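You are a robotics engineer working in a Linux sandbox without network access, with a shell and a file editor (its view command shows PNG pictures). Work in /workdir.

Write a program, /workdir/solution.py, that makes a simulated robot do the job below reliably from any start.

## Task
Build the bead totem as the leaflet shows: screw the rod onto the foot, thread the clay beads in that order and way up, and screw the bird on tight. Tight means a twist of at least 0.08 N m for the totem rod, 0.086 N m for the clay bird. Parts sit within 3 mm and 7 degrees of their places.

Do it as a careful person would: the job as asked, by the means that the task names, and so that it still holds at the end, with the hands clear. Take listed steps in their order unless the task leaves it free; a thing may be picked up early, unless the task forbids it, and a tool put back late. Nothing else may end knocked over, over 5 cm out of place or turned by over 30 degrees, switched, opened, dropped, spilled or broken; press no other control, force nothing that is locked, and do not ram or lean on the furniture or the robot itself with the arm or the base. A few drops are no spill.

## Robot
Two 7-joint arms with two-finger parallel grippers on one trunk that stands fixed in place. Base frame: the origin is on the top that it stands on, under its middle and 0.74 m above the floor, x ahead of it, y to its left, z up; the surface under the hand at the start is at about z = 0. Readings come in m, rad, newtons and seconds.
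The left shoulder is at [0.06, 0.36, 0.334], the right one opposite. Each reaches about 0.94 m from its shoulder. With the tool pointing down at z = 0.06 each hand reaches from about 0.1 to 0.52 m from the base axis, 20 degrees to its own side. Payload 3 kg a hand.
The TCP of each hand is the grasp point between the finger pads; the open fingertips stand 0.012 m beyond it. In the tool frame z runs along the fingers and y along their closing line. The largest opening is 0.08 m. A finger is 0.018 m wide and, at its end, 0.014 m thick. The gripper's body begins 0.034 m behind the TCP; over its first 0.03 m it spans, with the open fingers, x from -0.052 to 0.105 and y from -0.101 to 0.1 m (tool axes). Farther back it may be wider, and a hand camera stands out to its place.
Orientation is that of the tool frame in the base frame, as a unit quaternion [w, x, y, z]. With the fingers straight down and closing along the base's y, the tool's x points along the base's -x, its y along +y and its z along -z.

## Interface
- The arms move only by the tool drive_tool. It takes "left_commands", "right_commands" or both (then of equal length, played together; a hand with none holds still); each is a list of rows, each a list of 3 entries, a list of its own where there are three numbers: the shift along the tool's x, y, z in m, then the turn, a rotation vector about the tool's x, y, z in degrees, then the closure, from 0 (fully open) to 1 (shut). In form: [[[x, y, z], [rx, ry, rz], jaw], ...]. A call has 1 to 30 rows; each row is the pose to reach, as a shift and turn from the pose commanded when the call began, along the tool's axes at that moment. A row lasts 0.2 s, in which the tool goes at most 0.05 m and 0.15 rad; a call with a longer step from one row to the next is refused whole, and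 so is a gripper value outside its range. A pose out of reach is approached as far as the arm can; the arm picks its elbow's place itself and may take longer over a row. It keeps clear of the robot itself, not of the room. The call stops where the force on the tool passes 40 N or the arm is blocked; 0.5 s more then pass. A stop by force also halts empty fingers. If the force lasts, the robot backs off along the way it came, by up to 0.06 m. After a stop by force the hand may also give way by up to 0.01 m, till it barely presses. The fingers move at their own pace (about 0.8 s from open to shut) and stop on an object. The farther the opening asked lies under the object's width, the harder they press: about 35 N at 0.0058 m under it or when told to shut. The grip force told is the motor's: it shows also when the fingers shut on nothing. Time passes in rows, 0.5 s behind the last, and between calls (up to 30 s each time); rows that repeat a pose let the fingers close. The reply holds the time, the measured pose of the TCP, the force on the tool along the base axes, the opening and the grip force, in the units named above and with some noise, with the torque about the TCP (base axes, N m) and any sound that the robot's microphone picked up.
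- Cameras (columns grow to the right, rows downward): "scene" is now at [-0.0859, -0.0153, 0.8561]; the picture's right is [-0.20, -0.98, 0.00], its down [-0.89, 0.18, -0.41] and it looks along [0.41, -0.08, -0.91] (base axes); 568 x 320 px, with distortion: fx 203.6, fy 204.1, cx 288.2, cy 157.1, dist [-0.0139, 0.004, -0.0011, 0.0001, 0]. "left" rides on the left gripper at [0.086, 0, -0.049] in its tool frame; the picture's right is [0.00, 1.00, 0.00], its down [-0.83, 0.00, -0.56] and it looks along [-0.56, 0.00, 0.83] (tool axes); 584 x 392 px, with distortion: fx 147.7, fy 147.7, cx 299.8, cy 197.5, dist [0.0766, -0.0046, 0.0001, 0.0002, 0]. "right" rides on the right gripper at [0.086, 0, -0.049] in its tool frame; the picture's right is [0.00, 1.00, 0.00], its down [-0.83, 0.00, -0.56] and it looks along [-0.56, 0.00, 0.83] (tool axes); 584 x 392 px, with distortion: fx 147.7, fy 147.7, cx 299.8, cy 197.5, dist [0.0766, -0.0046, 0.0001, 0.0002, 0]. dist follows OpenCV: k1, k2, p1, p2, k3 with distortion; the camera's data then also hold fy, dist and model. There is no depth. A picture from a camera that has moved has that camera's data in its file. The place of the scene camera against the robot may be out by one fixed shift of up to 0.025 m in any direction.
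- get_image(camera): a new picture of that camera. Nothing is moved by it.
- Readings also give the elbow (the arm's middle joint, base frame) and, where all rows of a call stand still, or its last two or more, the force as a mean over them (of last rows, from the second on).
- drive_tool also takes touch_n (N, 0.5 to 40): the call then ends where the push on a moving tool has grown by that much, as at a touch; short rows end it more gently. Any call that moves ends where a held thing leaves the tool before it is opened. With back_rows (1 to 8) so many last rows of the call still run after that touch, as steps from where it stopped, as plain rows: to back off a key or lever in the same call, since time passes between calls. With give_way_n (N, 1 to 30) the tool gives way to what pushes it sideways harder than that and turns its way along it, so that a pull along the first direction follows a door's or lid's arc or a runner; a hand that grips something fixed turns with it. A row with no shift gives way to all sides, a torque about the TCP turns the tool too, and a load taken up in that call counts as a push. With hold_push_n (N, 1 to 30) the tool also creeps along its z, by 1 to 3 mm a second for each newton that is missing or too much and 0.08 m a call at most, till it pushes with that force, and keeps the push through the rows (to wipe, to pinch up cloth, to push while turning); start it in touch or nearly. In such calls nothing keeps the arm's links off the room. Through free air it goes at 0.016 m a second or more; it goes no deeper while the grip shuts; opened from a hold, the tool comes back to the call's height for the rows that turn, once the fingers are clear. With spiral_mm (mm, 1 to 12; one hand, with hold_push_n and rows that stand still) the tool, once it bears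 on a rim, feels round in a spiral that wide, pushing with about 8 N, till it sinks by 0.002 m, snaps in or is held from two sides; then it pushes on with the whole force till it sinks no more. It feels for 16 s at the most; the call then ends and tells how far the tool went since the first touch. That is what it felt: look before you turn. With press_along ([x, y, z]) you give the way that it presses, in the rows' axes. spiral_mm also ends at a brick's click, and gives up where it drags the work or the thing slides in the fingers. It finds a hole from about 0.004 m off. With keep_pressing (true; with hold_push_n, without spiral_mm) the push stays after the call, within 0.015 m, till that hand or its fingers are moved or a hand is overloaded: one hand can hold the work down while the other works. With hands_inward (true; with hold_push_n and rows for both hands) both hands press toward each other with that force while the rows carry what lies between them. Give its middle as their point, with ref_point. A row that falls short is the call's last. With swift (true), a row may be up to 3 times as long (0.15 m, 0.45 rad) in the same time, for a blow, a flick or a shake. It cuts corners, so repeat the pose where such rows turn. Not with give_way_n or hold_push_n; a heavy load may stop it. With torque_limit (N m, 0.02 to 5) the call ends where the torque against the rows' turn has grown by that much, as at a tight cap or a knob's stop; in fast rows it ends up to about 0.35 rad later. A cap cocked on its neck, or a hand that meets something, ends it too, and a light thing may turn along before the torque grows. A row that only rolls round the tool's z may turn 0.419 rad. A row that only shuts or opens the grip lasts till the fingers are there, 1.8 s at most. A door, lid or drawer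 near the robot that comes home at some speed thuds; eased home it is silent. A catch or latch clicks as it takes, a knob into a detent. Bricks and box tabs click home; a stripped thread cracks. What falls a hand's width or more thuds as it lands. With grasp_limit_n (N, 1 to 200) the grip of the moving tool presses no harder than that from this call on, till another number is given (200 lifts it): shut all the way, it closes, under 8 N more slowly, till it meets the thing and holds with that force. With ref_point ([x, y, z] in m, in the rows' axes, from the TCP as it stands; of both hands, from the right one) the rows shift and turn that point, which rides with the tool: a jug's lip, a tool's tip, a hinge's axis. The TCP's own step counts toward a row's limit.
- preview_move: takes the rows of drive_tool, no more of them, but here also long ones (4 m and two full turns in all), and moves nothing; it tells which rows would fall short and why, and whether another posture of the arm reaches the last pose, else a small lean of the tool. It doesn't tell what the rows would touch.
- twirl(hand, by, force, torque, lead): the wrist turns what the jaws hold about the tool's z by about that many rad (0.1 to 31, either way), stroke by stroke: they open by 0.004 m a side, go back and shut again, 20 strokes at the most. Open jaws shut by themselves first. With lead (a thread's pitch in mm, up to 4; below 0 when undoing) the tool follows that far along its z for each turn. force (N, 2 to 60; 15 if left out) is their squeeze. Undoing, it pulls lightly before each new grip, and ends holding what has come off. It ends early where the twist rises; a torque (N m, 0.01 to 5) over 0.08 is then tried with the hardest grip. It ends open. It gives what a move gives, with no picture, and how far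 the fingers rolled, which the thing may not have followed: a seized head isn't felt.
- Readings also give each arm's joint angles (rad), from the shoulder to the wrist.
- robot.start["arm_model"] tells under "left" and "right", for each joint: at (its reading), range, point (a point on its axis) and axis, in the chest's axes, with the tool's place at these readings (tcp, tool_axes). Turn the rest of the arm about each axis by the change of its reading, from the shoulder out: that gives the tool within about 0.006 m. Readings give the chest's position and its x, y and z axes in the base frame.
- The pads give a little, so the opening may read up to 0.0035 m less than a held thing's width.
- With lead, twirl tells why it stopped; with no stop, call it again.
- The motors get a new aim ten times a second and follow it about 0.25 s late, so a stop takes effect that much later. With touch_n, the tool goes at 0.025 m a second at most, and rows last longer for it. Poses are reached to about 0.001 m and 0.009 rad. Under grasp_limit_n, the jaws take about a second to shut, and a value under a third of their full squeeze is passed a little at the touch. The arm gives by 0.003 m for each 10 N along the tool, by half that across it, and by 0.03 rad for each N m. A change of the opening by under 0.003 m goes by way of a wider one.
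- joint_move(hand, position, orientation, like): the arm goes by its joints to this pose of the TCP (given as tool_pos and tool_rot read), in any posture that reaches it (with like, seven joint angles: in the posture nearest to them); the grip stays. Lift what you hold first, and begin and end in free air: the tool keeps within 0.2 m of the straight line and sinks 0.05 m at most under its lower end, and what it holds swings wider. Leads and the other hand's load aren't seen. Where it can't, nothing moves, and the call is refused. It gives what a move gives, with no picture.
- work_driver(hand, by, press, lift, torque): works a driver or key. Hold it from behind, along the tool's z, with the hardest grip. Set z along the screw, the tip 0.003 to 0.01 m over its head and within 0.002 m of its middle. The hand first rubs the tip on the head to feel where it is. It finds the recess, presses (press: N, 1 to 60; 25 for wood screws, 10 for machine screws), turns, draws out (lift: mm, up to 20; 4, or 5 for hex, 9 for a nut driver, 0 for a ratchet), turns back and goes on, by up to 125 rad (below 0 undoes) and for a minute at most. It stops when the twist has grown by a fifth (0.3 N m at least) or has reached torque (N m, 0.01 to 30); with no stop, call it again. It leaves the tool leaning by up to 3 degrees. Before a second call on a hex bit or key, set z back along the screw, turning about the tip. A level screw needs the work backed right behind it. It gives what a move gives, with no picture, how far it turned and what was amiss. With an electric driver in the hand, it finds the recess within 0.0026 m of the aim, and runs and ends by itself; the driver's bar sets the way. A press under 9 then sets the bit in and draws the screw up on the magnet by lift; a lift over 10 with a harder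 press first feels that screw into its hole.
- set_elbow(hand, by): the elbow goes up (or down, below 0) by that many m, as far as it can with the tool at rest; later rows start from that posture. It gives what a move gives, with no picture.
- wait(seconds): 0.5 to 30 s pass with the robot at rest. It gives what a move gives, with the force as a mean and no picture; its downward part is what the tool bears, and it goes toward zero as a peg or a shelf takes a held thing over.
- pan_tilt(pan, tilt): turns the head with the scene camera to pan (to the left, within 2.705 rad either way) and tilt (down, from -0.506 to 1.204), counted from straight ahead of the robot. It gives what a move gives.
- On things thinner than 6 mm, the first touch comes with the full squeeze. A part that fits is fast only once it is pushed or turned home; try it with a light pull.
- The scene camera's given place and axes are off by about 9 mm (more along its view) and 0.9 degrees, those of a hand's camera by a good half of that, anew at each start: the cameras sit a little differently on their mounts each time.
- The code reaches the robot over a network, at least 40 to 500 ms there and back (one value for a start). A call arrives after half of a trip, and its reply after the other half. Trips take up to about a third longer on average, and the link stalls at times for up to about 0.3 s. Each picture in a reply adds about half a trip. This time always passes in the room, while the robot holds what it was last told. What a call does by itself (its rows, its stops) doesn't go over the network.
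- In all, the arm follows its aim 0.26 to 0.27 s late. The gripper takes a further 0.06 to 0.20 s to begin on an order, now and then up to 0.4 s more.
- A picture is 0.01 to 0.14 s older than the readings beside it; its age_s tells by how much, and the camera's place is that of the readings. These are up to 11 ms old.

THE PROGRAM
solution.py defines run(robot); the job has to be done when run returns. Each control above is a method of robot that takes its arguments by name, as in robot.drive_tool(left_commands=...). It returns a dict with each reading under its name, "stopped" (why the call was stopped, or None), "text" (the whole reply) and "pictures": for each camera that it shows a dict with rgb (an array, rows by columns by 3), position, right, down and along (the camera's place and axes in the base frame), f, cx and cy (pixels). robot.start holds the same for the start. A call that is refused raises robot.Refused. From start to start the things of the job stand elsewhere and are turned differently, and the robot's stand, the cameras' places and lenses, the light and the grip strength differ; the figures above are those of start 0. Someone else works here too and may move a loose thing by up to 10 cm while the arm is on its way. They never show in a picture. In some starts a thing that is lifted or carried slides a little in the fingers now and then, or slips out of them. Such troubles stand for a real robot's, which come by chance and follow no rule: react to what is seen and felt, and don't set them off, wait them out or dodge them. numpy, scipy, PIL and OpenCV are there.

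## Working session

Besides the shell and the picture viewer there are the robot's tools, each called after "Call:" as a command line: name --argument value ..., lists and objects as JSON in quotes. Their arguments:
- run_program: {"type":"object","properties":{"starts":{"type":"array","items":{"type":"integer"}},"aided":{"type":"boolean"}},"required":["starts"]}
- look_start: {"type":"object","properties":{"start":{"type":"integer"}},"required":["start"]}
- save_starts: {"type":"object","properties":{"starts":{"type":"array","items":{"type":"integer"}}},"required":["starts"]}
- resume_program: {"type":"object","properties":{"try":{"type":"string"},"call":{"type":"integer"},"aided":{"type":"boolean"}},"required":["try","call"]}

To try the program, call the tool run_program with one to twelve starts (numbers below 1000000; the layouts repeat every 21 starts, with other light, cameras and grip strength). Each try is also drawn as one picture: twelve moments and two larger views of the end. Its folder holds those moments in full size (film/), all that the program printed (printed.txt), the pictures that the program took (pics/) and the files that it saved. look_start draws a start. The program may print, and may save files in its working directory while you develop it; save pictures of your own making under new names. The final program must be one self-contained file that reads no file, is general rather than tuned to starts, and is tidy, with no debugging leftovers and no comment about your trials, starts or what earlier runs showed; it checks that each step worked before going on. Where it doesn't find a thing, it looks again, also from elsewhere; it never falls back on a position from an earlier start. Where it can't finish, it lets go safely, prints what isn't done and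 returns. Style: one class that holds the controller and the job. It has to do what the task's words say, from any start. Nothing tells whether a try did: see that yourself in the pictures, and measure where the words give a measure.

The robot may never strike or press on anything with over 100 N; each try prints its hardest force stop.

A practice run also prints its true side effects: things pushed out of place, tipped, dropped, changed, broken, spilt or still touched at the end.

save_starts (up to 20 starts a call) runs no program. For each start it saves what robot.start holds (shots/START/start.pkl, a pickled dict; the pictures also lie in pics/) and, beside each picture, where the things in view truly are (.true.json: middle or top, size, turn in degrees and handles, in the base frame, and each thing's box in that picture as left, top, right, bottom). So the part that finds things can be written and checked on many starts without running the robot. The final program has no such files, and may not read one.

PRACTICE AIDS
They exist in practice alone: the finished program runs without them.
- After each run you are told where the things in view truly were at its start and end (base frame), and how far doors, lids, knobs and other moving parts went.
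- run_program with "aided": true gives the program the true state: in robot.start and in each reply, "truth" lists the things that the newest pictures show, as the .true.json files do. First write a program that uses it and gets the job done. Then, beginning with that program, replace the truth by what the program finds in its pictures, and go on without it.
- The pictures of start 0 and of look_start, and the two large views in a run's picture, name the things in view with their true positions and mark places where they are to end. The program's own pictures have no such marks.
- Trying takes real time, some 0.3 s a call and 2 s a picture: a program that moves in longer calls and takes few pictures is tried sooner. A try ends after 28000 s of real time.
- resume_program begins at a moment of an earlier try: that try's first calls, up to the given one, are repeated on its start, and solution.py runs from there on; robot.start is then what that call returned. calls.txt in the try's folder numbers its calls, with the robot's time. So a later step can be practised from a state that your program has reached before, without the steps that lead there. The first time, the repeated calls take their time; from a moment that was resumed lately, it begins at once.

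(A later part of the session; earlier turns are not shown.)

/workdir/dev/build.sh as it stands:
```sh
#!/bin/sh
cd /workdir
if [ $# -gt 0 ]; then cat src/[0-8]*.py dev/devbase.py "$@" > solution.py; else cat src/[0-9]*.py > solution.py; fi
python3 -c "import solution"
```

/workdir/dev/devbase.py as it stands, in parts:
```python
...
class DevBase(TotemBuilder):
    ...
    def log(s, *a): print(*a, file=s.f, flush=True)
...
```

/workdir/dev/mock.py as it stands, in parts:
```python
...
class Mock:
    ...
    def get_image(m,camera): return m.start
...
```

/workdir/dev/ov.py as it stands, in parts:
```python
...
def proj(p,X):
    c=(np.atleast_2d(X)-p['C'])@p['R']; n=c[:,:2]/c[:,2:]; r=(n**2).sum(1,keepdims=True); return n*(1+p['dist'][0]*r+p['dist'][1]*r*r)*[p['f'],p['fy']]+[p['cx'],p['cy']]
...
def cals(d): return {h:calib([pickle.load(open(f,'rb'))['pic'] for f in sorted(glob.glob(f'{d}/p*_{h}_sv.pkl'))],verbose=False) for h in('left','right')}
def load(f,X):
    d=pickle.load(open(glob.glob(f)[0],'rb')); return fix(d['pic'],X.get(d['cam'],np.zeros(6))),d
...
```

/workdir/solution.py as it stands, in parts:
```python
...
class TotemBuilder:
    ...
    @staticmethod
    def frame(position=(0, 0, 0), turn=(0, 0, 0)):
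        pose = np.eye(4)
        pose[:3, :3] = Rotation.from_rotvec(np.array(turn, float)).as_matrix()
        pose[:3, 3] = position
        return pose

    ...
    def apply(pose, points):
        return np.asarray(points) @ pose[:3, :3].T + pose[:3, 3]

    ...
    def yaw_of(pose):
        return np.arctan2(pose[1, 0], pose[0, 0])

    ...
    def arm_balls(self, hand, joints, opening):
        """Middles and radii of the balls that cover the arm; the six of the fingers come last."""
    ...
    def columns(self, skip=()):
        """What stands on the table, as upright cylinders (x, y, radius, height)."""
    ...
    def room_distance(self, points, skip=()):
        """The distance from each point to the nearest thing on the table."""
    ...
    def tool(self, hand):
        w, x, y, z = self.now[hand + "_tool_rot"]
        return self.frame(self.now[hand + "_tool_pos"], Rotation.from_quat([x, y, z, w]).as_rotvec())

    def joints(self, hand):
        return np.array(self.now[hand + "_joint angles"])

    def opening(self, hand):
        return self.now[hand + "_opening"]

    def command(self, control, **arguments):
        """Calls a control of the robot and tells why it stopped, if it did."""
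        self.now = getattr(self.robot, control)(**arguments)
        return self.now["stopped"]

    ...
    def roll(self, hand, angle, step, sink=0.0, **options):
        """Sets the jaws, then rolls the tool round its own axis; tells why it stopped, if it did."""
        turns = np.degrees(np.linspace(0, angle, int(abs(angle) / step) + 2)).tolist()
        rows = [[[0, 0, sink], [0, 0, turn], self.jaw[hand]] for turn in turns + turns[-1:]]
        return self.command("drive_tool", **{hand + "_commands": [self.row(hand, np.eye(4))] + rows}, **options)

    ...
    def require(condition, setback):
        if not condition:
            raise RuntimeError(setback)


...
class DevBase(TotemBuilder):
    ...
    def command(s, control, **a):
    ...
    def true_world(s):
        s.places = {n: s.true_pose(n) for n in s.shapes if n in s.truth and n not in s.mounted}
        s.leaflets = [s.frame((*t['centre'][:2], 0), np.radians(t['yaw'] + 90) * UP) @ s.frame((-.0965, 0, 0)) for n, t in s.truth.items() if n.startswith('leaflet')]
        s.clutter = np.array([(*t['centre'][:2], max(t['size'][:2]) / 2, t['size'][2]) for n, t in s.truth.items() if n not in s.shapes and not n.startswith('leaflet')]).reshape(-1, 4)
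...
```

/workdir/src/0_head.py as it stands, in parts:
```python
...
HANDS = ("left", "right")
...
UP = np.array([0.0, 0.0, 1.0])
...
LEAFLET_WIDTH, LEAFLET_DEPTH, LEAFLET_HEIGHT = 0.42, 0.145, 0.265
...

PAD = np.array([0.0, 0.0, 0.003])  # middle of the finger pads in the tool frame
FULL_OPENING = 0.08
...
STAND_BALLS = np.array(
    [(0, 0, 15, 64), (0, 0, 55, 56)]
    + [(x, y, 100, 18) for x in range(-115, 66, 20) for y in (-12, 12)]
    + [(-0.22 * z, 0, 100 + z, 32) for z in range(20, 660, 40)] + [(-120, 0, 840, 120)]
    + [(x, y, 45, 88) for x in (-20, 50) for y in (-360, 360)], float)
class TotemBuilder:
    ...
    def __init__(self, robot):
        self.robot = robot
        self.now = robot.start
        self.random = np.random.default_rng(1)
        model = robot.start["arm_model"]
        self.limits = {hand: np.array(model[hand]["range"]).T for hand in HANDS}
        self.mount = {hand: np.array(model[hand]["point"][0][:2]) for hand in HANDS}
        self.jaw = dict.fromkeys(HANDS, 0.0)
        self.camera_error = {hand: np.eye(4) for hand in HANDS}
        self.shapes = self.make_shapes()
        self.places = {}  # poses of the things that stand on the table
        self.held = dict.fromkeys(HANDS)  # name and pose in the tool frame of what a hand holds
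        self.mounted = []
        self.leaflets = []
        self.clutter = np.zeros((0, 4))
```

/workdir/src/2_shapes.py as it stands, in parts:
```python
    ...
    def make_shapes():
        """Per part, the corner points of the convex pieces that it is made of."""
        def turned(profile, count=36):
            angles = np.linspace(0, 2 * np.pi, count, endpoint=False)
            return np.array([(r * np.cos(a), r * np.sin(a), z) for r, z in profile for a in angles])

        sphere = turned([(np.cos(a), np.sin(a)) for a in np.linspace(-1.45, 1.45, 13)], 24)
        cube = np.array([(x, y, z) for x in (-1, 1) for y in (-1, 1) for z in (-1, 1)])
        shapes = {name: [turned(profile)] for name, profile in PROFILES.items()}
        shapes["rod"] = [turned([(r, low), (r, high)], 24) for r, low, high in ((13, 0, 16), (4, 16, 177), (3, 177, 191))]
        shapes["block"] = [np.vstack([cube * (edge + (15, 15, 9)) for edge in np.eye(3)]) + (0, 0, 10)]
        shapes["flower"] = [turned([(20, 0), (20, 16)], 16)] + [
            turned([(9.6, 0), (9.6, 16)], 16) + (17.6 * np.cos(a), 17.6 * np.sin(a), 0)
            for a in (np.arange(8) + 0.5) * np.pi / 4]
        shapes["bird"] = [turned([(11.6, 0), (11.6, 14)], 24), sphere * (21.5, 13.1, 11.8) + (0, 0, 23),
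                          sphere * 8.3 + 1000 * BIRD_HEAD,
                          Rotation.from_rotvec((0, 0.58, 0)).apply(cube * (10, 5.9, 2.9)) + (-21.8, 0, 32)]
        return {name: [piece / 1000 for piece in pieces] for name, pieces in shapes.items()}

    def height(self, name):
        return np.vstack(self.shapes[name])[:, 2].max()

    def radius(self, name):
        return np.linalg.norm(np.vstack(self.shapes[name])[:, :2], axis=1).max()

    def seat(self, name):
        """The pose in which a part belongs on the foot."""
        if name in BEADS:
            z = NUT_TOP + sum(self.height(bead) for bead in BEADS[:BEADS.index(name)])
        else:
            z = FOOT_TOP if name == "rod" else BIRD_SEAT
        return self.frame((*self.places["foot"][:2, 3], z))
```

```bash
cd /workdir; cat > dev/lg.py <<'E'
"""lg.py run_start from-to ... : compact log"""
import sys,re,glob
d=sys.argv[1]; R=[tuple(map(int,a.split('-'))) for a in sys.argv[2:]] or [(0,9999)]; n=0
a,b=d.split('_') if '_' in d else (d,'*')
for l in open(glob.glob(f'runs/{int(a):03d}_start{b}/log.txt')[0]):
    m=re.match(r'#(\d+)',l)
    if m: n=int(m[1])
    if any(x<=n<=y for x,y in R):
        l=l.replace("'stopped': ",'').replace('the force on the tool changed by as much as was asked','TOUCH').replace('the torque grew by the amount asked','TQ').replace(', ',' ')
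        l=re.sub(r"stopped in row (\d+) \(\w+ hand\):",r'\1',l); l=re.sub(r'^(#\d+) [\d.]+',r'\1',l)
        l=re.sub(r'(?<![\d])0\.(\d)',r'.\1',l); l=re.sub(r'[\[\]{}\']','',l); l=re.sub(' +',' ',l.rstrip())[:220]
        print(('\n' if not l.startswith(' T ') else ' |')+l,end='')
print()
E
python3 dev/lg.py 18_33 79-104;  python3 dev/lg.py 18_27 80-98; python3 dev/lg.py 18_26 78-100
```

```text
#79 screw/twist/roll l .2298 -.0998 .1989 F -2.2 .4 -.6 o .0078 23.8 | T rod .23 -.1 .129 152.0 0
#80 screw/roll l .2302 -.0993 .199 F -.3 .2 .5 o .0195 .1
#81 screw/twist/roll l .2298 -.1001 .1984 F 1.3 -.7 .3 o .0077 23.6 | T rod .23 -.1 .129 -28.0 0
#82 screw/roll l .2296 -.1001 .1985 F .8 -.2 .3 o .0199 .1
#83 screw/twist/roll l .2297 -.1 .1983 F -.7 -.9 -.8 o .008 23.7 | T rod .23 -.1 .128 152.0 0
#84 screw/roll l .2305 -.0998 .1982 F -.7 -.9 .0 o .02 .1
#85 screw/twist/roll l .2296 -.0997 .1978 F .3 -.3 .9 o .0078 23.8 16 TQ | T rod .23 -.1 .128 -18.0 0
#86 screw/roll l .2299 -.0995 .1977 F -.7 -.2 .1 o .0197 .1
#88 screw/twist/roll l .2298 -.1 .1977 F -.1 -.6 .1 o .0079 24.0 | T rod .23 -.1 .128 -21.0 0
 tighten False 23.002600204884445
#89 screw/set_jaw l .2298 -.1 .1976 F .18 -.13 -.11 o .0196 .0
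#90 screw/twist/roll l .2298 -.0998 .1976 F -.2 -.1 -.6 o .0078 23.9
 tighten False 23.03980692917349
#91 screw/set_jaw l .2298 -.0998 .1976 F -.1 .04 .02 o .0199 .0
#92 screw/twist/roll l .2299 -.0999 .1976 F -.1 .4 .0 o .0078 23.6
 tighten False 22.550274859148146
#93 screw/set_jaw l .2299 -.0999 .1975 F -.03 -.05 .07 o .0198 .1
#94 screw/twist/roll l .2297 -.1002 .1975 F -1.7 .0 .0 o .0078 24.2
 tighten False 22.68976569288619
#95 screw/set_jaw l .2297 -.1002 .1975 F -.23 -.07 -.02 o .0201 .0
#96 screw/twist/roll l .23 -.0999 .1975 F .3 1.1 .2 o .0075 24.1
 tighten False 22.853378526421317
#97 screw/set_jaw l .2299 -.0999 .1974 F .03 .06 .16 o .0198 .1
#98 screw/twist/roll l .23 -.1 .1974 F -.5 -.2 .6 o .008 24.5
 tighten False 22.888669853225437
#99 screw/set_jaw l .23 -.1 .1974 F .06 .01 -.09 o .0199 .1
#100 screw/twist/roll l .2298 -.1 .1974 F .4 .3 .5 o .0076 24.0
 tighten False 22.91315919366242
#101 screw/set_jaw l .2298 -.1 .1973 F .04 .05 -.06 o .0197 .2
#102 screw/twist/roll l .2297 -.0999 .1973 F -1.1 -.2 .3 o .0076 23.8
 tighten False 22.832102636434854
#103 screw/set_jaw l .2297 -.0999 .1973 F .24 .04 .34 o .0198 .0
#104 screw/set_jaw l .2296 -.0998 .197 F -.32 .11 -.03 o .0799 .0

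#80 screw/roll l .2293 -.0993 .1985 F -.6 .4 1.0 o .0197 .0
#81 screw/twist/roll l .2303 -.1005 .198 F -.2 -3.0 .0 o .0077 27.6 | T rod .23 -.1 .129 -30.0 0
#82 screw/roll l .2305 -.0994 .1995 F -.2 -.2 .6 o .0196 .0
#83 screw/twist/roll l .23 -.1002 .1989 F -.4 .6 .8 o .008 28.2 | T rod .23 -.1 .128 150.0 0
#84 screw/roll l .2296 -.0993 .1982 F .7 -.4 .2 o .0199 .1
#85 screw/twist/roll l .2301 -.1003 .1978 F .3 -.3 -.2 o .0079 27.8 16 TQ | T rod .23 -.1 .128 -20.0 0
#86 screw/roll l .2305 -.1001 .1979 F -.7 -.7 1.2 o .0198 .0
#88 screw/twist/roll l .2303 -.1009 .1978 F -.3 .2 .0 o .0077 28.4 8 TQ | T rod .23 -.1 .128 -22.0 0
 tighten True 9.692126039012752
#89 screw/set_jaw l .2303 -.1009 .1977 F .02 -.15 .0 o .0195 .0
#90 screw/twist/roll l .23 -.1012 .1977 F .2 -.5 .2 o .0074 27.6 | T rod .23 -.1 .128 -23.0 0
 tighten False 22.704867034518745
#91 screw/set_jaw l .23 -.1012 .1977 F -.16 -.07 -.27 o .0198 .0
#92 screw/twist/roll l .2293 -.1012 .1975 F -.4 .0 .5 o .0079 28.0
 tighten False 23.05121125640297
#93 screw/set_jaw l .2293 -.1012 .1974 F .08 .2 .06 o .0196 .0
#94 screw/twist/roll l .2292 -.1014 .1974 F -1.1 .4 .6 o .0077 27.6 8 TQ
 tighten True 9.469262211420546
#95 screw/set_jaw l .2292 -.1014 .1974 F .0 -.04 .01 o .0194 .2
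#96 screw/twist/roll l .2287 -.1014 .1975 F -.8 -.9 .2 o .0076 27.9
 tighten False 22.461834571296375
#97 screw/set_jaw l .2287 -.1014 .1974 F -.29 -.1 .02 o .02 .1
#98 screw/twist/roll l .2286 -.1007 .1975 F -.3 .7 -.6 o .0078 27.5
 tighten False 23.0081635888207

#78 screw/roll l .2792 -.0497 .1984 F -.6 .6 -.1 o .0198 .0
#79 screw/twist/roll l .2804 -.0502 .1981 F 1.3 -3.3 .6 o .0079 26.2 | T rod .28 -.05 .129 -110.0 0
#80 screw/roll l .2805 -.0495 .198 F -.6 .4 -.8 o .0199 .1
#81 screw/twist/roll l .2796 -.0499 .1974 F -.5 1.2 .1 o .0077 25.7 | T rod .28 -.05 .128 70.0 0
#82 screw/roll l .28 -.0503 .1979 F .8 -1.0 -.1 o .0195 .1
#83 screw/twist/roll l .28 -.0501 .1975 F -.5 -.3 .4 o .0077 25.7 16 TQ | T rod .28 -.05 .128 -96.0 0
#84 screw/roll l .2796 -.0498 .1975 F .4 .1 -.5 o .0199 .1
#86 screw/twist/roll l .2798 -.05 .1973 F 1.2 -.4 .3 o .0079 26.2 11 TQ | T rod .28 -.05 .128 -103.0 0
 tighten True 11.746437084517607
#87 screw/set_jaw l .2798 -.05 .1972 F -.1 -.09 .26 o .0197 .2
#88 screw/twist/roll l .28 -.0502 .1972 F .3 -.3 .1 o .0077 25.8 14 TQ
 tighten True 19.348263751886403
#89 screw/set_jaw l .28 -.0502 .1972 F .14 -.07 -.23 o .0199 .1
#90 screw/twist/roll l .2801 -.0504 .1973 F .1 .0 .4 o .0079 25.6 13 TQ
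 tighten True 18.41047980675717
#91 screw/set_jaw l .2801 -.0504 .1972 F .37 .17 -.01 o .0197 .0
#92 screw/twist/roll l .28 -.0501 .1972 F .2 1.0 -.4 o .0079 25.9 13 TQ
 tighten True 17.44569122362917
#93 screw/set_jaw l .28 -.0501 .1972 F -.14 .02 -.03 o .0198 .0
#94 screw/twist/roll l .2799 -.0501 .1972 F .4 -.2 1.0 o .0078 25.8 13 TQ
 tighten True 18.626452739770624
#95 screw/set_jaw l .2799 -.0501 .1971 F .0 .03 .04 o .0196 .0
#96 screw/twist/roll l .2805 -.0497 .1971 F .3 -.4 -.5 o .0078 26.0
 tighten False 22.94465154020307
#97 screw/set_jaw l .2805 -.0497 .197 F .13 -.05 -.06 o .0197 .0
#98 screw/twist/roll l .2806 -.0498 .197 F 1.1 .0 -.4 o .0078 26.2 11 TQ
 tighten True 13.306777792438458
#99 screw/set_jaw l .2806 -.0498 .197 F .15 .23 .11 o .0198 .1
#100 screw/twist/roll l .2804 -.0499 .1969 F 1.4 .2 -.6 o .0075 26.1
 tighten False 22.920475926661574
```

```bash
cd /workdir
cat > dev/data.py <<'E'
"""loads saved pictures with cached calibration"""
import sys,pickle,glob,os; sys.path.insert(0,'/workdir/dev'); sys.path.insert(0,'/workdir')
import numpy as np,cv2
np.set_printoptions(precision=2,suppress=True,linewidth=200)
RUNS=sorted(glob.glob('/workdir/runs/01[48]_*'))
def ld(f): return pickle.load(open(f,'rb'))
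E
cat > /tmp/c.py <<'E'
import sys; sys.path.insert(0,'dev')
from data import *; from ov import *
try: X=ld('dev/X.pkl')
except: X={r:cals(r) for r in RUNS}; pickle.dump(X,open('dev/X.pkl','wb'))
import solution as S
from mock import Mock
k=Mock(0).k
G=np.array([(x,y,0) for x in np.arange(.1,.42,.01) for y in np.arange(-.4,.35,.01)])
out={}
for r in RUNS:
    o=[]
    T=ld(sorted(glob.glob(r+'/p*_sv.pkl'))[-1])['truth']
    for f in sorted(glob.glob(r+'/p*_sv.pkl')):
        p,d=load(f,X[r]); im=p['rgb']
        def at(P):
            c=(P-p['C'])@p['R']; uv=proj(p,P); ok=(c[:,2]>.4*np.linalg.norm(c,axis=1))&(uv[:,0]>1)&(uv[:,0]<582)&(uv[:,1]>1)&(uv[:,1]<235); uv=uv[ok].round().astype(int); return im[uv[:,1],uv[:,0]].astype(float)
        t=np.median(at(G),0); o.append(t)
        for n,v in T.items():
            if n.startswith('leaf'): continue
            c=np.array(v['centre']); R=min(v['size'][:2])/2; z=v['foot_top_z'][1]*.8
            if n=='rod': z=.014
            if n=='foot': z=.026
            if n=='bird': z=.03; R=.008
            A=np.arange(12)*np.pi/6; px=at(np.column_stack([c[0]+.65*R*np.cos(A),c[1]+.65*R*np.sin(A),A*0+z]))
            out.setdefault(n if n in k.shapes else n[:9],[]).append(px/t)
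        out.setdefault('table',[]).append(at(G[::20])/t)
    o=np.array(o); print(r[-8:],'L',np.median(o[:6],0),'R',np.median(o[6:],0),'sd',(o[:6]/o[:6,1:2]).std(0),o[:,1].min(),o[:,1].max())
for n,v in out.items():
    v=np.vstack(v)*[.72,.58,.42]
    if not len(v): continue
    h=cv2.cvtColor(v[None].astype('f'),cv2.COLOR_RGB2HSV)[0]; m=np.degrees(np.angle(np.exp(1j*np.radians(h[:,0])).mean())); h[:,0]=(h[:,0]-m+180)%360-180+m
    print(f'{n:10}',len(v),'H',np.percentile(h[:,0],[10,50,90]).round(),'S',np.percentile(h[:,1],[10,50,90]),'V',np.percentile(h[:,2],[10,50,90]))
E
python3 /tmp/c.py
```

```text
4_start0 L [182.  145.  101.5] R [175.  141.   99.5] sd [0.01 0.   0.01] 132.0 154.0
_start10 L [153.  128.5  91.5] R [164.5 128.5  90. ] sd [0.01 0.   0.01] 119.0 140.0
_start12 L [155.5 131.5  99. ] R [175.  149.5 115.5] sd [0.01 0.   0.01] 125.0 158.0
4_start3 L [186.5 151.  109.5] R [203.5 161.  116. ] sd [0.   0.   0.01] 137.0 173.0
4_start6 L [150.5 123.   93. ] R [143. 117.  88.] sd [0.02 0.   0.01] 109.0 140.5
4_start7 L [168.  144.5 106.5] R [180.5 148.  107. ] sd [0.01 0.   0.  ] 131.0 163.0
_start21 L [149.5 123.   86. ] R [171.5  135.25  95.  ] sd [0.01 0.   0.  ] 113.0 154.0
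_start22 L [167.5 135.   94.5] R [209.  169.  123.5] sd [0.01 0.   0.01] 120.0 172.0
_start23 L [154. 127.  89.] R [182.5 149.5 106. ] sd [0.01 0.   0.01] 112.0 165.0
_start25 L [158.  133.  101.5] R [136.  113.   86.5] sd [0.01 0.   0.01] 106.0 147.0
_start26 L [174.  139.   99.5] R [143.  120.5  87.5] sd [0.01 0.   0.01] 101.0 146.0
_start27 L [174.5 134.   93.5] R [162. 139. 106.] sd [0.01 0.   0.01] 128.0 160.0
_start28 L [162.5 128.5  95.5] R [172.5 143.  109.5] sd [0.01 0.   0.01] 118.0 148.0
_start30 L [174.  151.  113.5] R [176.5 148.5 114. ] sd [0.01 0.   0.01] 138.0 169.0
_start33 L [177.  147.  111.5] R [181.5 157.5 119. ] sd [0.01 0.   0.01] 129.0 167.0
_start36 L [167.5 133.   94.5] R [208.5 165.5 118. ] sd [0.01 0.   0.01] 127.0 169.0
_start39 L [147.  120.   85.5] R [161. 138. 103.] sd [0.01 0.   0.01] 113.0 146.0
_start41 L [161.5 134.5 102.5] R [165. 142. 112.] sd [0.01 0.   0.  ] 120.0 148.0
drum       1425 H [-141. -139. -134.] S [0.23 0.5  0.61] V [0.63 0.69 0.86]
ball       1691 H [42. 44. 48.] S [0.51 0.71 0.79] V [0.85 0.97 1.07]
flower     1339 H [-19. -15. -11.] S [0.21 0.4  0.45] V [0.92 1.03 1.1 ]
bowl       1764 H [108. 121. 126.] S [0.21 0.4  0.52] V [0.58 0.67 0.87]
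barrel     1961 H [27. 34. 52.] S [0.06 0.13 0.17] V [0.89 1.03 1.12]
block      1482 H [-83. -79. -64.] S [0.15 0.42 0.51] V [0.58 0.67 0.88]
wheel      1691 H [168. 173. 176.] S [0.26 0.5  0.63] V [0.63 0.71 0.88]
cone       1485 H [ 4.  8. 20.] S [0.52 0.7  0.78] V [0.63 0.71 0.79]
rod        1136 H [33. 37. 41.] S [0.61 0.79 0.93] V [0.44 0.59 0.91]
bird       1863 H [27. 28. 32.] S [0.53 0.64 0.73] V [0.88 1.01 1.11]
foot       2023 H [19. 20. 22.] S [0.31 0.48 0.56] V [0.49 0.57 0.73]
mold foot  637 H [-147.   25.   31.] S [0.2  0.34 0.47] V [0.45 0.64 0.8 ]
wick brid  1344 H [21. 28. 35.] S [0.08 0.11 0.16] V [0.32 0.39 0.45]
mold coll  978 H [30. 35. 39.] S [0.35 0.52 0.9 ] V [0.42 0.51 0.67]
thumb nut  2544 H [39. 41. 53.] S [0.3  0.68 0.75] V [0.78 0.99 1.12]
mold half  150 H [27. 30. 32.] S [0.29 0.37 0.42] V [0.38 0.41 0.44]
table      16318 H [22. 32. 34.] S [0.37 0.42 0.47] V [0.57 0.72 0.82]
```

```bash
cd /workdir; cat > src/5_see.py <<'E'
    # ------------------------------------------------------------------ cameras

    def look(self, hand):
        """A new view from a hand's camera, taken at rest."""
        self.command("wait", seconds=0.5)
        return self.make_view(hand, self.robot.get_image(camera=hand)["pictures"][hand])

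    def make_view(self, hand, picture):
        """A picture with its camera, the robot as it stood, and its colours set right by the table's."""
        stated = self.frame(picture["position"])
        stated[:3, :3] = np.column_stack([picture["right"], picture["down"], picture["along"]])
        arms = [self.arm_balls(arm, self.joints(arm), self.opening(arm)) for arm in HANDS]
        balls = np.vstack([STAND_BALLS / 1000] + [np.column_stack([middles[0], radii]) for middles, radii in arms])
        view = SimpleNamespace(
            hand=hand, stated=stated, pose=stated @ self.camera_error[hand], rgb=np.ascontiguousarray(picture["rgb"]),
            focus=np.array([picture["f"], picture.get("fy", picture["f"])]),
            centre=np.array([picture["cx"], picture["cy"]]), lens=np.array(picture.get("dist", np.zeros(5)), float),
            robot=balls[np.linalg.norm(balls[:, :3] - stated[:3, 3], axis=1) > balls[:, 3] + 0.035], masks={})
        table = self.grid((0.1, 0.42), (-0.5, 0.4), 0.01).reshape(-1, 3)
        wood = self.sample(view.rgb, self.project(view, table[self.visible(view, table)]))
        if len(wood) > 150:
            self.gain[hand] = TABLE_RGB / np.median(wood, 0)
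        balanced = (view.rgb * self.gain[hand]).astype(np.float32)
        view.hsv = cv2.cvtColor(balanced, cv2.COLOR_RGB2HSV)
        view.lab = cv2.cvtColor(cv2.GaussianBlur(0.85 * balanced, (0, 0), 0.5), cv2.COLOR_RGB2Lab) * np.float32([0.4, 1, 1])
        return view

    @staticmethod
    def grid(xs, ys, step, z=0.0):
        x, y = np.meshgrid(np.arange(*xs, step), np.arange(*ys, step), indexing="ij")
        return np.dstack([x, y, np.full_like(x, z)])

    @staticmethod
    def project(view, points):
        local = (np.asarray(points) - view.pose[:3, 3]) @ view.pose[:3, :3]
        flat = local[..., :2] / np.maximum(local[..., 2:], 0.36 * np.linalg.norm(local[..., :2], axis=-1, keepdims=True))
        square = (flat ** 2).sum(-1, keepdims=True)
        k1, k2, p1, p2, k3 = view.lens
        bent = flat * (1 + square * (k1 + square * (k2 + square * k3)) + 2 * flat @ [[p2], [p1]]) + square * [p2, p1]
        return bent * view.focus + view.centre

    @staticmethod
    def sample(image, pixels):
        if not pixels.size:
            return np.zeros(pixels.shape[:-1] + image.shape[2:])
        values = cv2.remap(image, np.float32(pixels).reshape(len(pixels), -1, 2), None, cv2.INTER_CUBIC,
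                           borderMode=cv2.BORDER_REPLICATE)
        return values.reshape(pixels.shape[:-1] + image.shape[2:])

    @staticmethod
    def mask(view, colour):
        """Where the view shows this colour."""
        if colour not in view.masks:
            (first, last), (palest, purest), (darkest, brightest) = COLOURS[colour]
            hue, purity, light = np.moveaxis(view.hsv, -1, 0)
            view.masks[colour] = np.float32(((hue - first) % 360 <= last - first) & (purity >= palest)
                                            & (purity <= purest) & (light >= darkest) & (light <= brightest))
        return view.masks[colour]

    def visible(self, view, points, things=()):
        """Which points lie in the picture, hidden neither by the robot, a leaflet nor these (name, pose) pairs."""
        pixels, eye = self.project(view, points), view.pose[:3, 3]
        seen = ((pixels > 3) & (pixels < np.array(view.rgb.shape[1::-1]) - 4)).all(1)
        balls = np.vstack([view.robot] + [(*self.middle(name, pose), self.radius(name)) for name, pose in things])
        rays, toward = points - eye, balls[:, :3] - eye
        lengths = (rays ** 2).sum(1, keepdims=True)
        along = rays @ toward.T
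        share = (along / lengths).clip(0, 1)
        seen &= ((toward ** 2).sum(1) - 2 * share * along + share ** 2 * lengths > balls[:, 3] ** 2).all(1)
        for pose in self.leaflets:
            start, steps = self.apply(np.linalg.inv(pose), eye), rays @ pose[:3, :3]
            normal = np.array([-LEAFLET_HEIGHT, 0, LEAFLET_DEPTH])
            share = -(start @ normal) / (steps @ normal + 1e-12)
            _, y, z = (start + share[:, None] * steps).T
            seen &= (share < 0) | (share > 1.02) | (abs(y) > LEAFLET_WIDTH / 2 + 0.01) | (z > LEAFLET_HEIGHT + 0.01)
        return seen

    def calibrate(self, hand, views):
        """Finds how the camera sits on its mount: the rays to a spot seen in two views have to meet."""
        finder, spots = cv2.SIFT_create(contrastThreshold=0.015, enable_precise_upscale=True), []
        for view in views:
            keys, marks = finder.detectAndCompute(cv2.cvtColor(view.rgb, cv2.COLOR_RGB2GRAY), None)
            flat = (np.array([key.pt for key in keys]) - view.centre) / view.focus
            flat = cv2.undistortPointsIter(flat[:, None], np.eye(3), view.lens, None, None, (3, 60, 1e-8))[:, 0]
            rays = np.column_stack([flat, np.ones(len(flat))])
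            spots.append((rays / np.linalg.norm(rays, axis=1, keepdims=True), np.sqrt(marks / marks.sum(1, keepdims=True))))
        pairs = [((i, j), (spots[i][0][best.queryIdx], spots[j][0][best.trainIdx]))
                 for i in range(len(views)) for j in range(i)
                 for best, second in cv2.BFMatcher().knnMatch(spots[i][1], spots[j][1], k=2)
                 if best.distance < 0.8 * second.distance]
        self.require(len(pairs) > 60, f"the {hand} camera's pictures have too little in common")
        index, rays = (np.array(column) for column in zip(*pairs))
        stated = np.array([view.stated for view in views])

        def misses(error, chosen):
            poses = (stated @ self.frame(error[:3], error[3:]))[index[chosen]]
            one, two = np.einsum("nvij,nvj->vni", poses[..., :3, :3], rays[chosen])
            base = poses[:, 0, :3, 3] - poses[:, 1, :3, 3]
            scale = np.sqrt((np.cross(one, base) ** 2 + np.cross(two, base) ** 2).sum(1))
            return views[0].focus[0] * (np.cross(one, two) * base).sum(1) / scale

        error = np.zeros(6)
        for gate, noise in ((6, 1), (1.5, 0.2), (0.8, 0.12)):
            chosen = abs(misses(error, slice(None))) < gate
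            error = least_squares(misses, error, args=(chosen,), loss="cauchy", f_scale=noise, x_scale="jac").x
        self.camera_error[hand] = self.frame(error[:3], error[3:])
        for view in views:
            view.pose = view.stated @ self.camera_error[hand]

    # ------------------------------------------------------------------ matching shapes to views

    def hulls(self, view, name, pose):
        """For each piece of a thing, the corners on its outline and their pixels."""
        for piece in self.shapes[name]:
            pixels = self.project(view, self.apply(pose, piece))
            order = cv2.convexHull(np.float32(pixels), returnPoints=False)[:, 0]
            yield piece[order], pixels[order]

    def outline(self, view, name, pose):
        """Points along the outline of a thing, in its own frame, and the outward directions in the picture."""
        hulls, points, normals = list(self.hulls(view, name, pose)), [], []
        sides = [np.roll(pixels, -1, 0) - pixels for _, pixels in hulls]
        outward = [side[:, ::-1] * (1, -1) / (np.linalg.norm(side, axis=1, keepdims=True) + 1e-9) for side in sides]
        for k, (corners, _) in enumerate(hulls):
            run = np.append(0, np.cumsum(np.linalg.norm(sides[k], axis=1)))
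            at = np.interp(np.arange(0, run[-1], max(1.5, run[-1] / 300)), run, np.arange(len(run)))
            side, share = at.astype(int) % len(corners), at[:, None] % 1
            along = corners[side] * (1 - share) + np.roll(corners, -1, 0)[side] * share
            pixels, outside = self.project(view, self.apply(pose, along)), np.ones(len(at), bool)
            for other, (_, rim) in enumerate(hulls):
                if other != k:
                    outside &= (pixels @ outward[other].T - (rim * outward[other]).sum(1)).max(1) > 0.3
            points.append(along[outside])
            normals.append(outward[k][side[outside]])
        return np.vstack(points), np.vstack(normals)

    def edges(self, view, name, pose, reach, things=()):
        """The visible outline with the sharpest change of colour within reach (pixels) of each point."""
        points, normals = self.outline(view, name, pose)
        seen = self.visible(view, self.apply(pose, points), things)
        points, normals = points[seen], normals[seen]
        pixels, steps = self.project(view, self.apply(pose, points)), np.arange(-reach - 0.5, reach + 0.51, 0.25)
        across = self.sample(view.lab, pixels[:, None] + steps[:, None] * normals[:, None])
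        change = np.linalg.norm(across[:, 4:] - across[:, :-4], axis=2)
        peak = change.argmax(1)
        weights = (peak > 0) * (peak < change.shape[1] - 1) * (change.max(1) / 5).clip(0, 1)
        return points, normals, pixels + steps[peak + 2, None] * normals, weights

    def overlap(self, views, name, pose, colour=None):
        """How well a thing in this pose covers the patch of its colour, from 0 to 1; the bare rod goes by its edges."""
        if name == "rod":
            return np.mean([self.edges(view, name, pose, 1.25)[3].mean() for view in views])
        shares = []
        for view in views:
            rims = [pixels for _, pixels in self.hulls(view, name, pose)]
            low, high = np.vstack(rims).min(0), np.vstack(rims).max(0)
            margin = 2 + 0.25 * (high - low).max()
            (left, top), (right, bottom) = (low - margin).clip(0).astype(int), (high + margin).clip(0).astype(int) + 1
            patch = self.mask(view, colour or name)[top:bottom, left:right]
            drawn = np.zeros((3 * patch.shape[0] + 1, 3 * patch.shape[1] + 1), np.uint8)
            for rim in rims:
                cv2.fillConvexPoly(drawn, np.int32(16 * (3 * (rim - (left, top)) + 1)), 1, shift=4)
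            drawn = drawn[:-1, :-1].reshape(patch.shape[0], 3, patch.shape[1], 3).mean((1, 3))
            shares.append(np.minimum(drawn, patch).sum() / (np.maximum(drawn, patch).sum() + 1))
        return np.mean(shares)

    def varied(self, pose, axes, change):
        """The pose shifted and turned by six numbers that count in the given frame."""
        return axes @ self.frame(change[:3], change[3:]) @ np.linalg.inv(axes) @ pose

    def climb(self, views, name, pose, axes, spread, colour=None):
        """Steps a pose, by shares of the spread, to where it covers its colour best."""
        best = self.overlap(views, name, pose, colour)
        for size in (1, 0.5, 0.25):
            for _ in range(6):
                tries = [self.varied(pose, axes, sign * size * step)
                         for step in np.diag(spread) if step.any() for sign in (1, -1)]
                scores = [self.overlap(views, name, tried, colour) for tried in tries]
                if max(scores) < best + 0.003:
                    break
                best, pose = max(scores), tries[np.argmax(scores)]
        return pose

    def fit(self, views, name, pose, axes, spread, things=(), reaches=(2.5, 1.5)):
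        """Lays the outline of a thing on the edges in the views. The spread tells how far off the pose may be."""
        spread, change = np.array(spread), np.zeros(6)
        for reach in reaches:
            found = [self.edges(view, name, self.varied(pose, axes, change * spread), reach, things) for view in views]

            def misses(trial, found=found):
                moved = self.varied(pose, axes, trial * spread)
                off = np.concatenate([((self.project(view, self.apply(moved, points)) - pixels) * normals).sum(1) * weights
                                      for view, (points, normals, pixels, weights) in zip(views, found)])
                return np.append(0.4 * np.sign(off) * np.sqrt(np.log1p((off / 0.4) ** 2)), trial)

            change = least_squares(misses, change, diff_step=None, ftol=1e-4, max_nfev=15).x
        return self.varied(pose, axes, change * spread)

E
cat > src/6_find.py <<'E'
    # ------------------------------------------------------------------ finding things

    def table_maps(self, views, colours, z):
        """For each colour, the share of the views that show it on each cell of a level at this height."""
        cells = self.grid(*MAP_AREA, MAP_CELL, z)
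        coarse = cells[2::4, 2::4]
        counts, sums = np.zeros(cells.shape[:2], np.float32), dict.fromkeys(colours, 0)
        for view in views:
            rays = coarse - view.pose[:3, 3]
            seen = self.visible(view, coarse.reshape(-1, 3)).reshape(coarse.shape[:2])
            seen = np.float32(seen & (-rays[..., 2] > 0.4 * np.linalg.norm(rays, axis=2)))
            seen, pixels = cv2.resize(seen, counts.shape[::-1], interpolation=cv2.INTER_NEAREST), self.project(view, cells)
            counts += seen
            for colour in colours:
                sums[colour] += seen * self.sample(self.mask(view, colour), pixels)
        return cells * (1, 1, 0), {colour: total / np.maximum(counts, 1.5) for colour, total in sums.items()}

    def blobs(self, cells, shares, radius):
        """The spots round which the map shows a patch of this radius, the clearest first."""
        steps = np.arange(-int(radius / MAP_CELL) - 7, int(radius / MAP_CELL) + 8) * MAP_CELL
        distance = np.hypot(*np.meshgrid(steps, steps))
        inside, ring = distance < radius, abs(distance - radius - 0.011) < 0.005
        score = cv2.filter2D(shares, -1, inside / inside.sum() - ring / ring.sum())
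        if "foot" in self.places:
            score *= np.linalg.norm(cells - self.places["foot"][:3, 3], axis=2) < WORK_RANGE
        peaks = (score == ndimage.maximum_filter(score, 15)) & (score > 0.15)
        return cells[peaks][np.argsort(-score[peaks])]

    def others(self, name):
        """The beads and the bird, as far as they may hide this thing."""
        things = {**self.places, **{part: self.seat(part) for part in self.mounted}}
        things.update({held[0]: self.tool(hand) @ held[1] for hand, held in self.held.items() if held})
        return [(other, pose) for other, pose in things.items() if other not in (name, "foot", "rod")]

    def showing(self, views, name, pose):
        """The nearest views that show nearly all of a thing."""
        corners = self.apply(pose, np.vstack(self.shapes[name])[::5])
        seen = [view for view in views if self.visible(view, corners, self.others(name)).mean() > 0.85]
        return sorted(seen, key=lambda view: np.linalg.norm(view.pose[:3, 3] - pose[:3, 3]))[:6]

    def identify(self, views, name, spot, stances):
        """The score and pose with which a part, resting in one of these stances, matches what lies at a spot."""
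        best = 0, None
        for stance in stances:
            turns = YAW_CHOICES.get(name, (0,)) if abs(stance[2, 2]) > 0.99 else range(0, 360, 2 if name == "rod" else 20)
            poses = [self.frame(spot, np.radians(turn) * UP) @ stance for turn in turns]
            near = self.showing(views, name, self.frame(spot))
            if near:
                pose = max(poses, key=lambda pose: self.overlap(near, name, pose))
                spread = (0.004, 0.004, 0, 0, 0, 0.15 * (len(turns) > 1))
                pose = self.climb(near, name, pose, self.frame(spot), spread)
                pose = self.fit(near, name, pose, self.frame(spot), spread, self.others(name))
                best = max(best, (self.overlap(near, name, pose), pose), key=lambda pair: pair[0])
        return best

    def find_leaflets(self, views):
        """The leaflets stand where paper meets the table along a line of their width."""
        self.leaflets = []
        cells, maps = self.table_maps(views, ("paper", "table"), 0.0)
        steps = np.arange(-104, 105) * MAP_CELL
        x, y = np.meshgrid(steps, steps, indexing="ij")
        yaws, scores = np.radians(np.arange(-20, 21, 2)), []
        for yaw in yaws:
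            deep, wide = x * np.cos(yaw) + y * np.sin(yaw), abs(y * np.cos(yaw) - x * np.sin(yaw)) - LEAFLET_WIDTH / 2
            face, front = (abs(deep - 0.012) < 0.012) & (wide < 0), (abs(deep + 0.012) < 0.012) & (wide < 0)
            ends = (abs(deep - 0.012) < 0.012) & (abs(wide - 0.02) < 0.02)
            scores.append(cv2.filter2D(maps["paper"], -1, (1.0 * face - front - ends) / face.sum())
                          * cv2.filter2D(maps["table"], -1, front / front.sum()))
        scores, found = np.array(scores), []
        while scores.max() > 0.25:
            turn, row, column = np.unravel_index(scores.argmax(), scores.shape)
            pose = self.frame(cells[row, column], yaws[turn] * UP)
            self.dbg = getattr(self, 'dbg', []) + [scores.max()]
            found.append(self.fit(views, "leaflet", pose, pose, (0.01, 0.02, 0, 0, 0, 0.04), reaches=(6, 3)))
            scores[:, abs(cells[..., 1] - pose[1, 3]) < LEAFLET_WIDTH] = 0
        self.dbg += [scores.max()]
        self.leaflets = found

    def find_clutter(self, views):
        """All else that lies on the table is taken to be somewhat taller than it is wide."""
        cells, maps = self.table_maps(views, ("table",), 0.005)
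        table = ndimage.binary_closing(maps["table"] > 0.3, iterations=2)
        islands, count = ndimage.label(ndimage.binary_fill_holes(table) & ~table)
        self.clutter, columns = np.zeros((0, 4)), []
        for label in range(1, count + 1):
            points = cells[islands == label]
            points = points[self.room_distance(points) > 0.012]
            if len(points) > 25:
                first, second, third, _ = cv2.boxPoints(cv2.minAreaRect(np.float32(1000 * points[:, :2]))) / 1000
                across, along = sorted([second - first, third - second], key=np.linalg.norm)
                width, length = np.linalg.norm(across) + MAP_CELL, np.linalg.norm(along) + MAP_CELL
                for share in np.linspace(-0.5, 0.5, int(1.5 * length / width + 0.3)) * (1 - width / length):
                    columns.append((*((first + third) / 2 + share * along), 0.6 * width, 1.3 * width))
        self.clutter = np.array(columns).reshape(-1, 4)

E
python3 - <<'E'
p='/workdir/src/0_head.py'; s=open(p).read()
s=s.replace('''PAD = np.array''','''# Colours as ranges of hue (degrees), saturation and value, once the table has been brought to its own.
TABLE_RGB = np.array([0.72, 0.58, 0.42])
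COLOURS = {
    "table": ((25, 40), (0.3, 0.58), (0.4, 1)), "paper": ((0, 360), (0, 0.27), (0.5, 2)),
    "foot": ((10, 25), (0.25, 0.66), (0.2, 0.9)), "rod": ((33, 60), (0.58, 1), (0.3, 2)),
    "drum": ((205, 240), (0.18, 1), (0.15, 2)), "ball": ((38, 58), (0.53, 1), (0.3, 2)),
    "flower": ((325, 358), (0.16, 0.7), (0.4, 2)), "bowl": ((85, 145), (0.16, 1), (0.15, 2)),
    "barrel": ((0, 360), (0, 0.27), (0.5, 2)), "block": ((262, 305), (0.14, 1), (0.15, 2)),
    "wheel": ((155, 195), (0.18, 1), (0.15, 2)), "cone": ((-8, 15), (0.5, 1), (0.25, 2)),
    "bird": ((19, 33), (0.56, 1), (0.55, 2)),
}
YAW_CHOICES = {"flower": range(0, 45, 5), "block": range(0, 90, 10), "bird": range(0, 360, 15)}
MAP_AREA, MAP_CELL = ((-0.15, 0.85), (-0.85, 0.95)), 0.0025
WORK_RANGE = 0.66  # how far round the foot the table is searched

PAD = np.array''')
s=s.replace('''        self.shapes = self''','''        self.gain = dict.fromkeys(HANDS, 1 / 235)
        self.shapes = self''')
open(p,'w').write(s)
p='/workdir/src/2_shapes.py'; s=open(p).read()
s=s.replace('''        return {name: [piece''','''        shapes["leaflet"] = [1000 * np.array([(up * LEAFLET_DEPTH, side * LEAFLET_WIDTH / 2, up * LEAFLET_HEIGHT)
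                                              for up in (0, 1) for side in (-1, 1)])]
        return {name: [piece''').replace('''    def seat(''','''    def middle(self, name, pose):
        return self.apply(pose, self.height(name) / 2 * UP)

    def seat(''')
open(p,'w').write(s)
E
cat >> dev/data.py <<'E'
import solution as S, time
from types import SimpleNamespace as NS
START=ld('/workdir/shots/0/start.pkl')
X=ld('/workdir/dev/X.pkl')
def builder(r):
    cwd=os.getcwd(); os.chdir('/tmp'); s=S.DevBase(NS(start=START)); os.chdir(cwd)
    if r in X: s.camera_error={h:s.frame(x[:3],x[3:]) for h,x in X[r].items()}
    return s
def view(s,f,state=False):
    d=ld(f); s.now=d['r']; s.truth=d['truth']
    if state:
        for k,v in d['state'].items():
            if k!='camera_error' or os.path.dirname(os.path.abspath(f)) not in X: setattr(s,k,v)
    return s.make_view(d['cam'],d['pic'])
def survey(r):
    s=builder(r); return s,[view(s,f) for f in sorted(glob.glob(r+'/p*_sv.pkl'))[:12]]
def draw(s,v,items,size=(260,260),label=''):
    P=[s.project(v,s.apply(p,s.outline(v,n,p)[0])) for n,p in items]; A=P[0].clip(0,[584,392]); c=(A.min(0)+A.max(0))/2; k=.75*min(size)/np.ptp(A,axis=0).max(); m=np.array(size)/2
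    im=cv2.warpAffine(v.rgb[:,:,::-1].copy(),np.array([[-k,0,m[0]+k*c[0]],[0,-k,m[1]+k*c[1]]]),size,flags=cv2.INTER_CUBIC)
    for Q,col in zip(P,[(0,255,0),(255,255,0),(255,0,255)]):
        for u in (c-Q)*k+m: cv2.circle(im,tuple(u.round().astype(int).tolist()),0 if k<3 else 1,col,-1)
    cv2.putText(im,label,(2,12),0,.42,(0,0,0),3); cv2.putText(im,label,(2,12),0,.42,(0,255,255),1); return im
def sheet(ims,cols=6,out='/workdir/v/a.png'):
    ims=list(ims)+[ims[0]*0]*(-len(ims)%cols); cv2.imwrite(out,np.vstack([np.hstack(ims[i:i+cols]) for i in range(0,len(ims),cols)]))
E
cat > dev/p1.py <<'E'
from data import *
for r in RUNS[int(sys.argv[1])::int(sys.argv[2])]:
    t=time.time(); s,V=survey(r); s.true_world(); T=dict(s.places); L=s.leaflets; s.places={}
    s.find_leaflets(V); o=[f'{np.array(s.dbg)}']
    for l in s.leaflets:
        k=min(L,key=lambda a:np.linalg.norm(a-l)); d=np.linalg.inv(k)@l; o.append(f'L{(d[:2,3]*1000).round().astype(int)}{np.degrees(s.yaw_of(d)):.0f}')
    cells,M=s.table_maps(V,('foot','rod')+S.BEADS+('bird',),.016)
    for n in M:
        B=s.blobs(cells,M[n],.016 if n=='bird' else s.radius(n))[:5]
        R=sorted([s.identify(V,n,b,[np.eye(4)]) for b in B],key=lambda a:-a[0])
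        if not R or R[0][1] is None: o.append(n+' NONE'); continue
        s.places[n]=p=R[0][1]; d=np.linalg.inv(T[n])@p; per=dict(flower=45,block=90,bird=360).get(n)
        o.append(f"{n[:3]} {R[0][0]*100:.0f}"+(f'/{R[1][0]*100:.0f}' if R[1:] else '')+f" {np.linalg.norm(d[:2,3])*1000:.0f}"+(f' y{(np.degrees(s.yaw_of(d))+per/2)%per-per/2:.0f}' if per else ''))
    s.find_clutter(V); print(r[-8:],'|'.join(o),len(s.clutter),round(time.time()-t),flush=True)
    if len(sys.argv)>3: print((s.clutter-[*T['foot'][:2,3],0,0]).round(3).tolist())
E
dev/build.sh dev/e6.py; export OMP_NUM_THREADS=1 OPENBLAS_NUM_THREADS=1; python3 dev/p1.py 3 9 v
```

```text
4_start3 [0.7268 0.7244 0.0606]|L[3 0]-0|L[3 2]0|foo 84/26 1|rod 79/31 1|dru 82/45 1|bal 91/38 1|flo 73 2 y-0|bow 85 2|bar 78/40 1|blo 60 1 y1|whe 79 1|con 85 1|bir 73 2 y1 43 6
[[-0.145, -0.736, 0.011, 0.024], [-0.141, -0.74, 0.011, 0.024], [-0.108, -0.729, 0.012, 0.026], [-0.101, -0.736, 0.012, 0.026], [-0.094, -0.743, 0.012, 0.026], [-0.101, -0.789, 0.015, 0.032], [-0.086, -0.789, 0.015, 0.032], [-0.072, -0.789, 0.015, 0.032], [-0.056, 0.397, 0.017, 0.038], [-0.037, 0.492, 0.036, 0.078], [-0.032, 0.473, 0.036, 0.078], [-0.036, 0.764, 0.027, 0.058], [-0.033, 0.752, 0.027, 0.058], [0.009, 0.592, 0.066, 0.143], [0.009, 0.663, 0.066, 0.143], [-0.002, -0.81, 0.012, 0.026], [0.005, -0.803, 0.012, 0.026], [0.009, 0.386, 0.018, 0.04], [0.06, 0.77, 0.022, 0.049], [0.06, 0.785, 0.022, 0.049], [0.07, 0.379, 0.017, 0.036], [0.07, 0.397, 0.017, 0.036], [0.07, 0.415, 0.017, 0.036], [0.07, 0.434, 0.017, 0.036], [0.07, 0.452, 0.017, 0.036], [0.07, 0.471, 0.017, 0.036], [0.07, 0.489, 0.017, 0.036], [0.072, 0.873, 0.008, 0.017], [0.076, 0.869, 0.008, 0.017], [0.081, 0.864, 0.008, 0.017], [0.141, -0.703, 0.017, 0.038], [0.15, -0.72, 0.017, 0.038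], [0.16, -0.737, 0.017, 0.038], [0.235, -0.613, 0.017, 0.037], [0.239, -0.626, 0.017, 0.037], [0.244, -0.64, 0.017, 0.037], [0.29, -0.614, 0.038, 0.082], [0.318, -0.622, 0.038, 0.082], [0.311, -0.696, 0.009, 0.02], [0.311, -0.687, 0.009, 0.02], [0.476, -0.385, 0.011, 0.024], [0.514, -0.391, 0.023, 0.049], [0.524, -0.381, 0.023, 0.049]]
_start28 [0.8087 0.6862 0.1149]|L[3 1]-0|L[2 0]-0|foo 85/11 1|rod 78/31 2|dru 70/44 3|bal 86/34 1|flo 75 1 y-0|bow 86 1|bar 75/40 2|blo 62 2 y0|whe 83 0|con 77 2|bir 83 1 y-0 30 6
[[-0.367, -0.096, 0.011, 0.024], [-0.365, -0.094, 0.011, 0.024], [-0.204, -0.6, 0.011, 0.024], [-0.201, -0.602, 0.011, 0.024], [-0.056, 0.397, 0.017, 0.038], [-0.053, 0.499, 0.019, 0.04], [-0.041, 0.503, 0.019, 0.04], [-0.029, 0.506, 0.019, 0.04], [-0.043, 0.462, 0.021, 0.046], [-0.019, 0.468, 0.021, 0.046], [-0.042, 0.764, 0.028, 0.061], [-0.035, 0.756, 0.028, 0.061], [-0.045, -0.646, 0.009, 0.019], [-0.043, -0.644, 0.009, 0.019], [0.009, 0.594, 0.066, 0.143], [0.009, 0.666, 0.066, 0.143], [0.008, 0.386, 0.017, 0.038], [0.053, 0.771, 0.016, 0.034], [0.062, 0.776, 0.016, 0.034], [0.061, 0.487, 0.021, 0.046], [0.063, 0.467, 0.021, 0.046], [0.064, 0.446, 0.021, 0.046], [0.066, 0.426, 0.021, 0.046], [0.067, 0.405, 0.021, 0.046], [0.069, 0.384, 0.021, 0.046], [0.243, -0.627, 0.041, 0.088], [0.274, -0.627, 0.041, 0.088], [0.304, -0.627, 0.041, 0.088], [0.293, -0.675, 0.012, 0.026], [0.489, -0.408, 0.009, 0.019]]
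```

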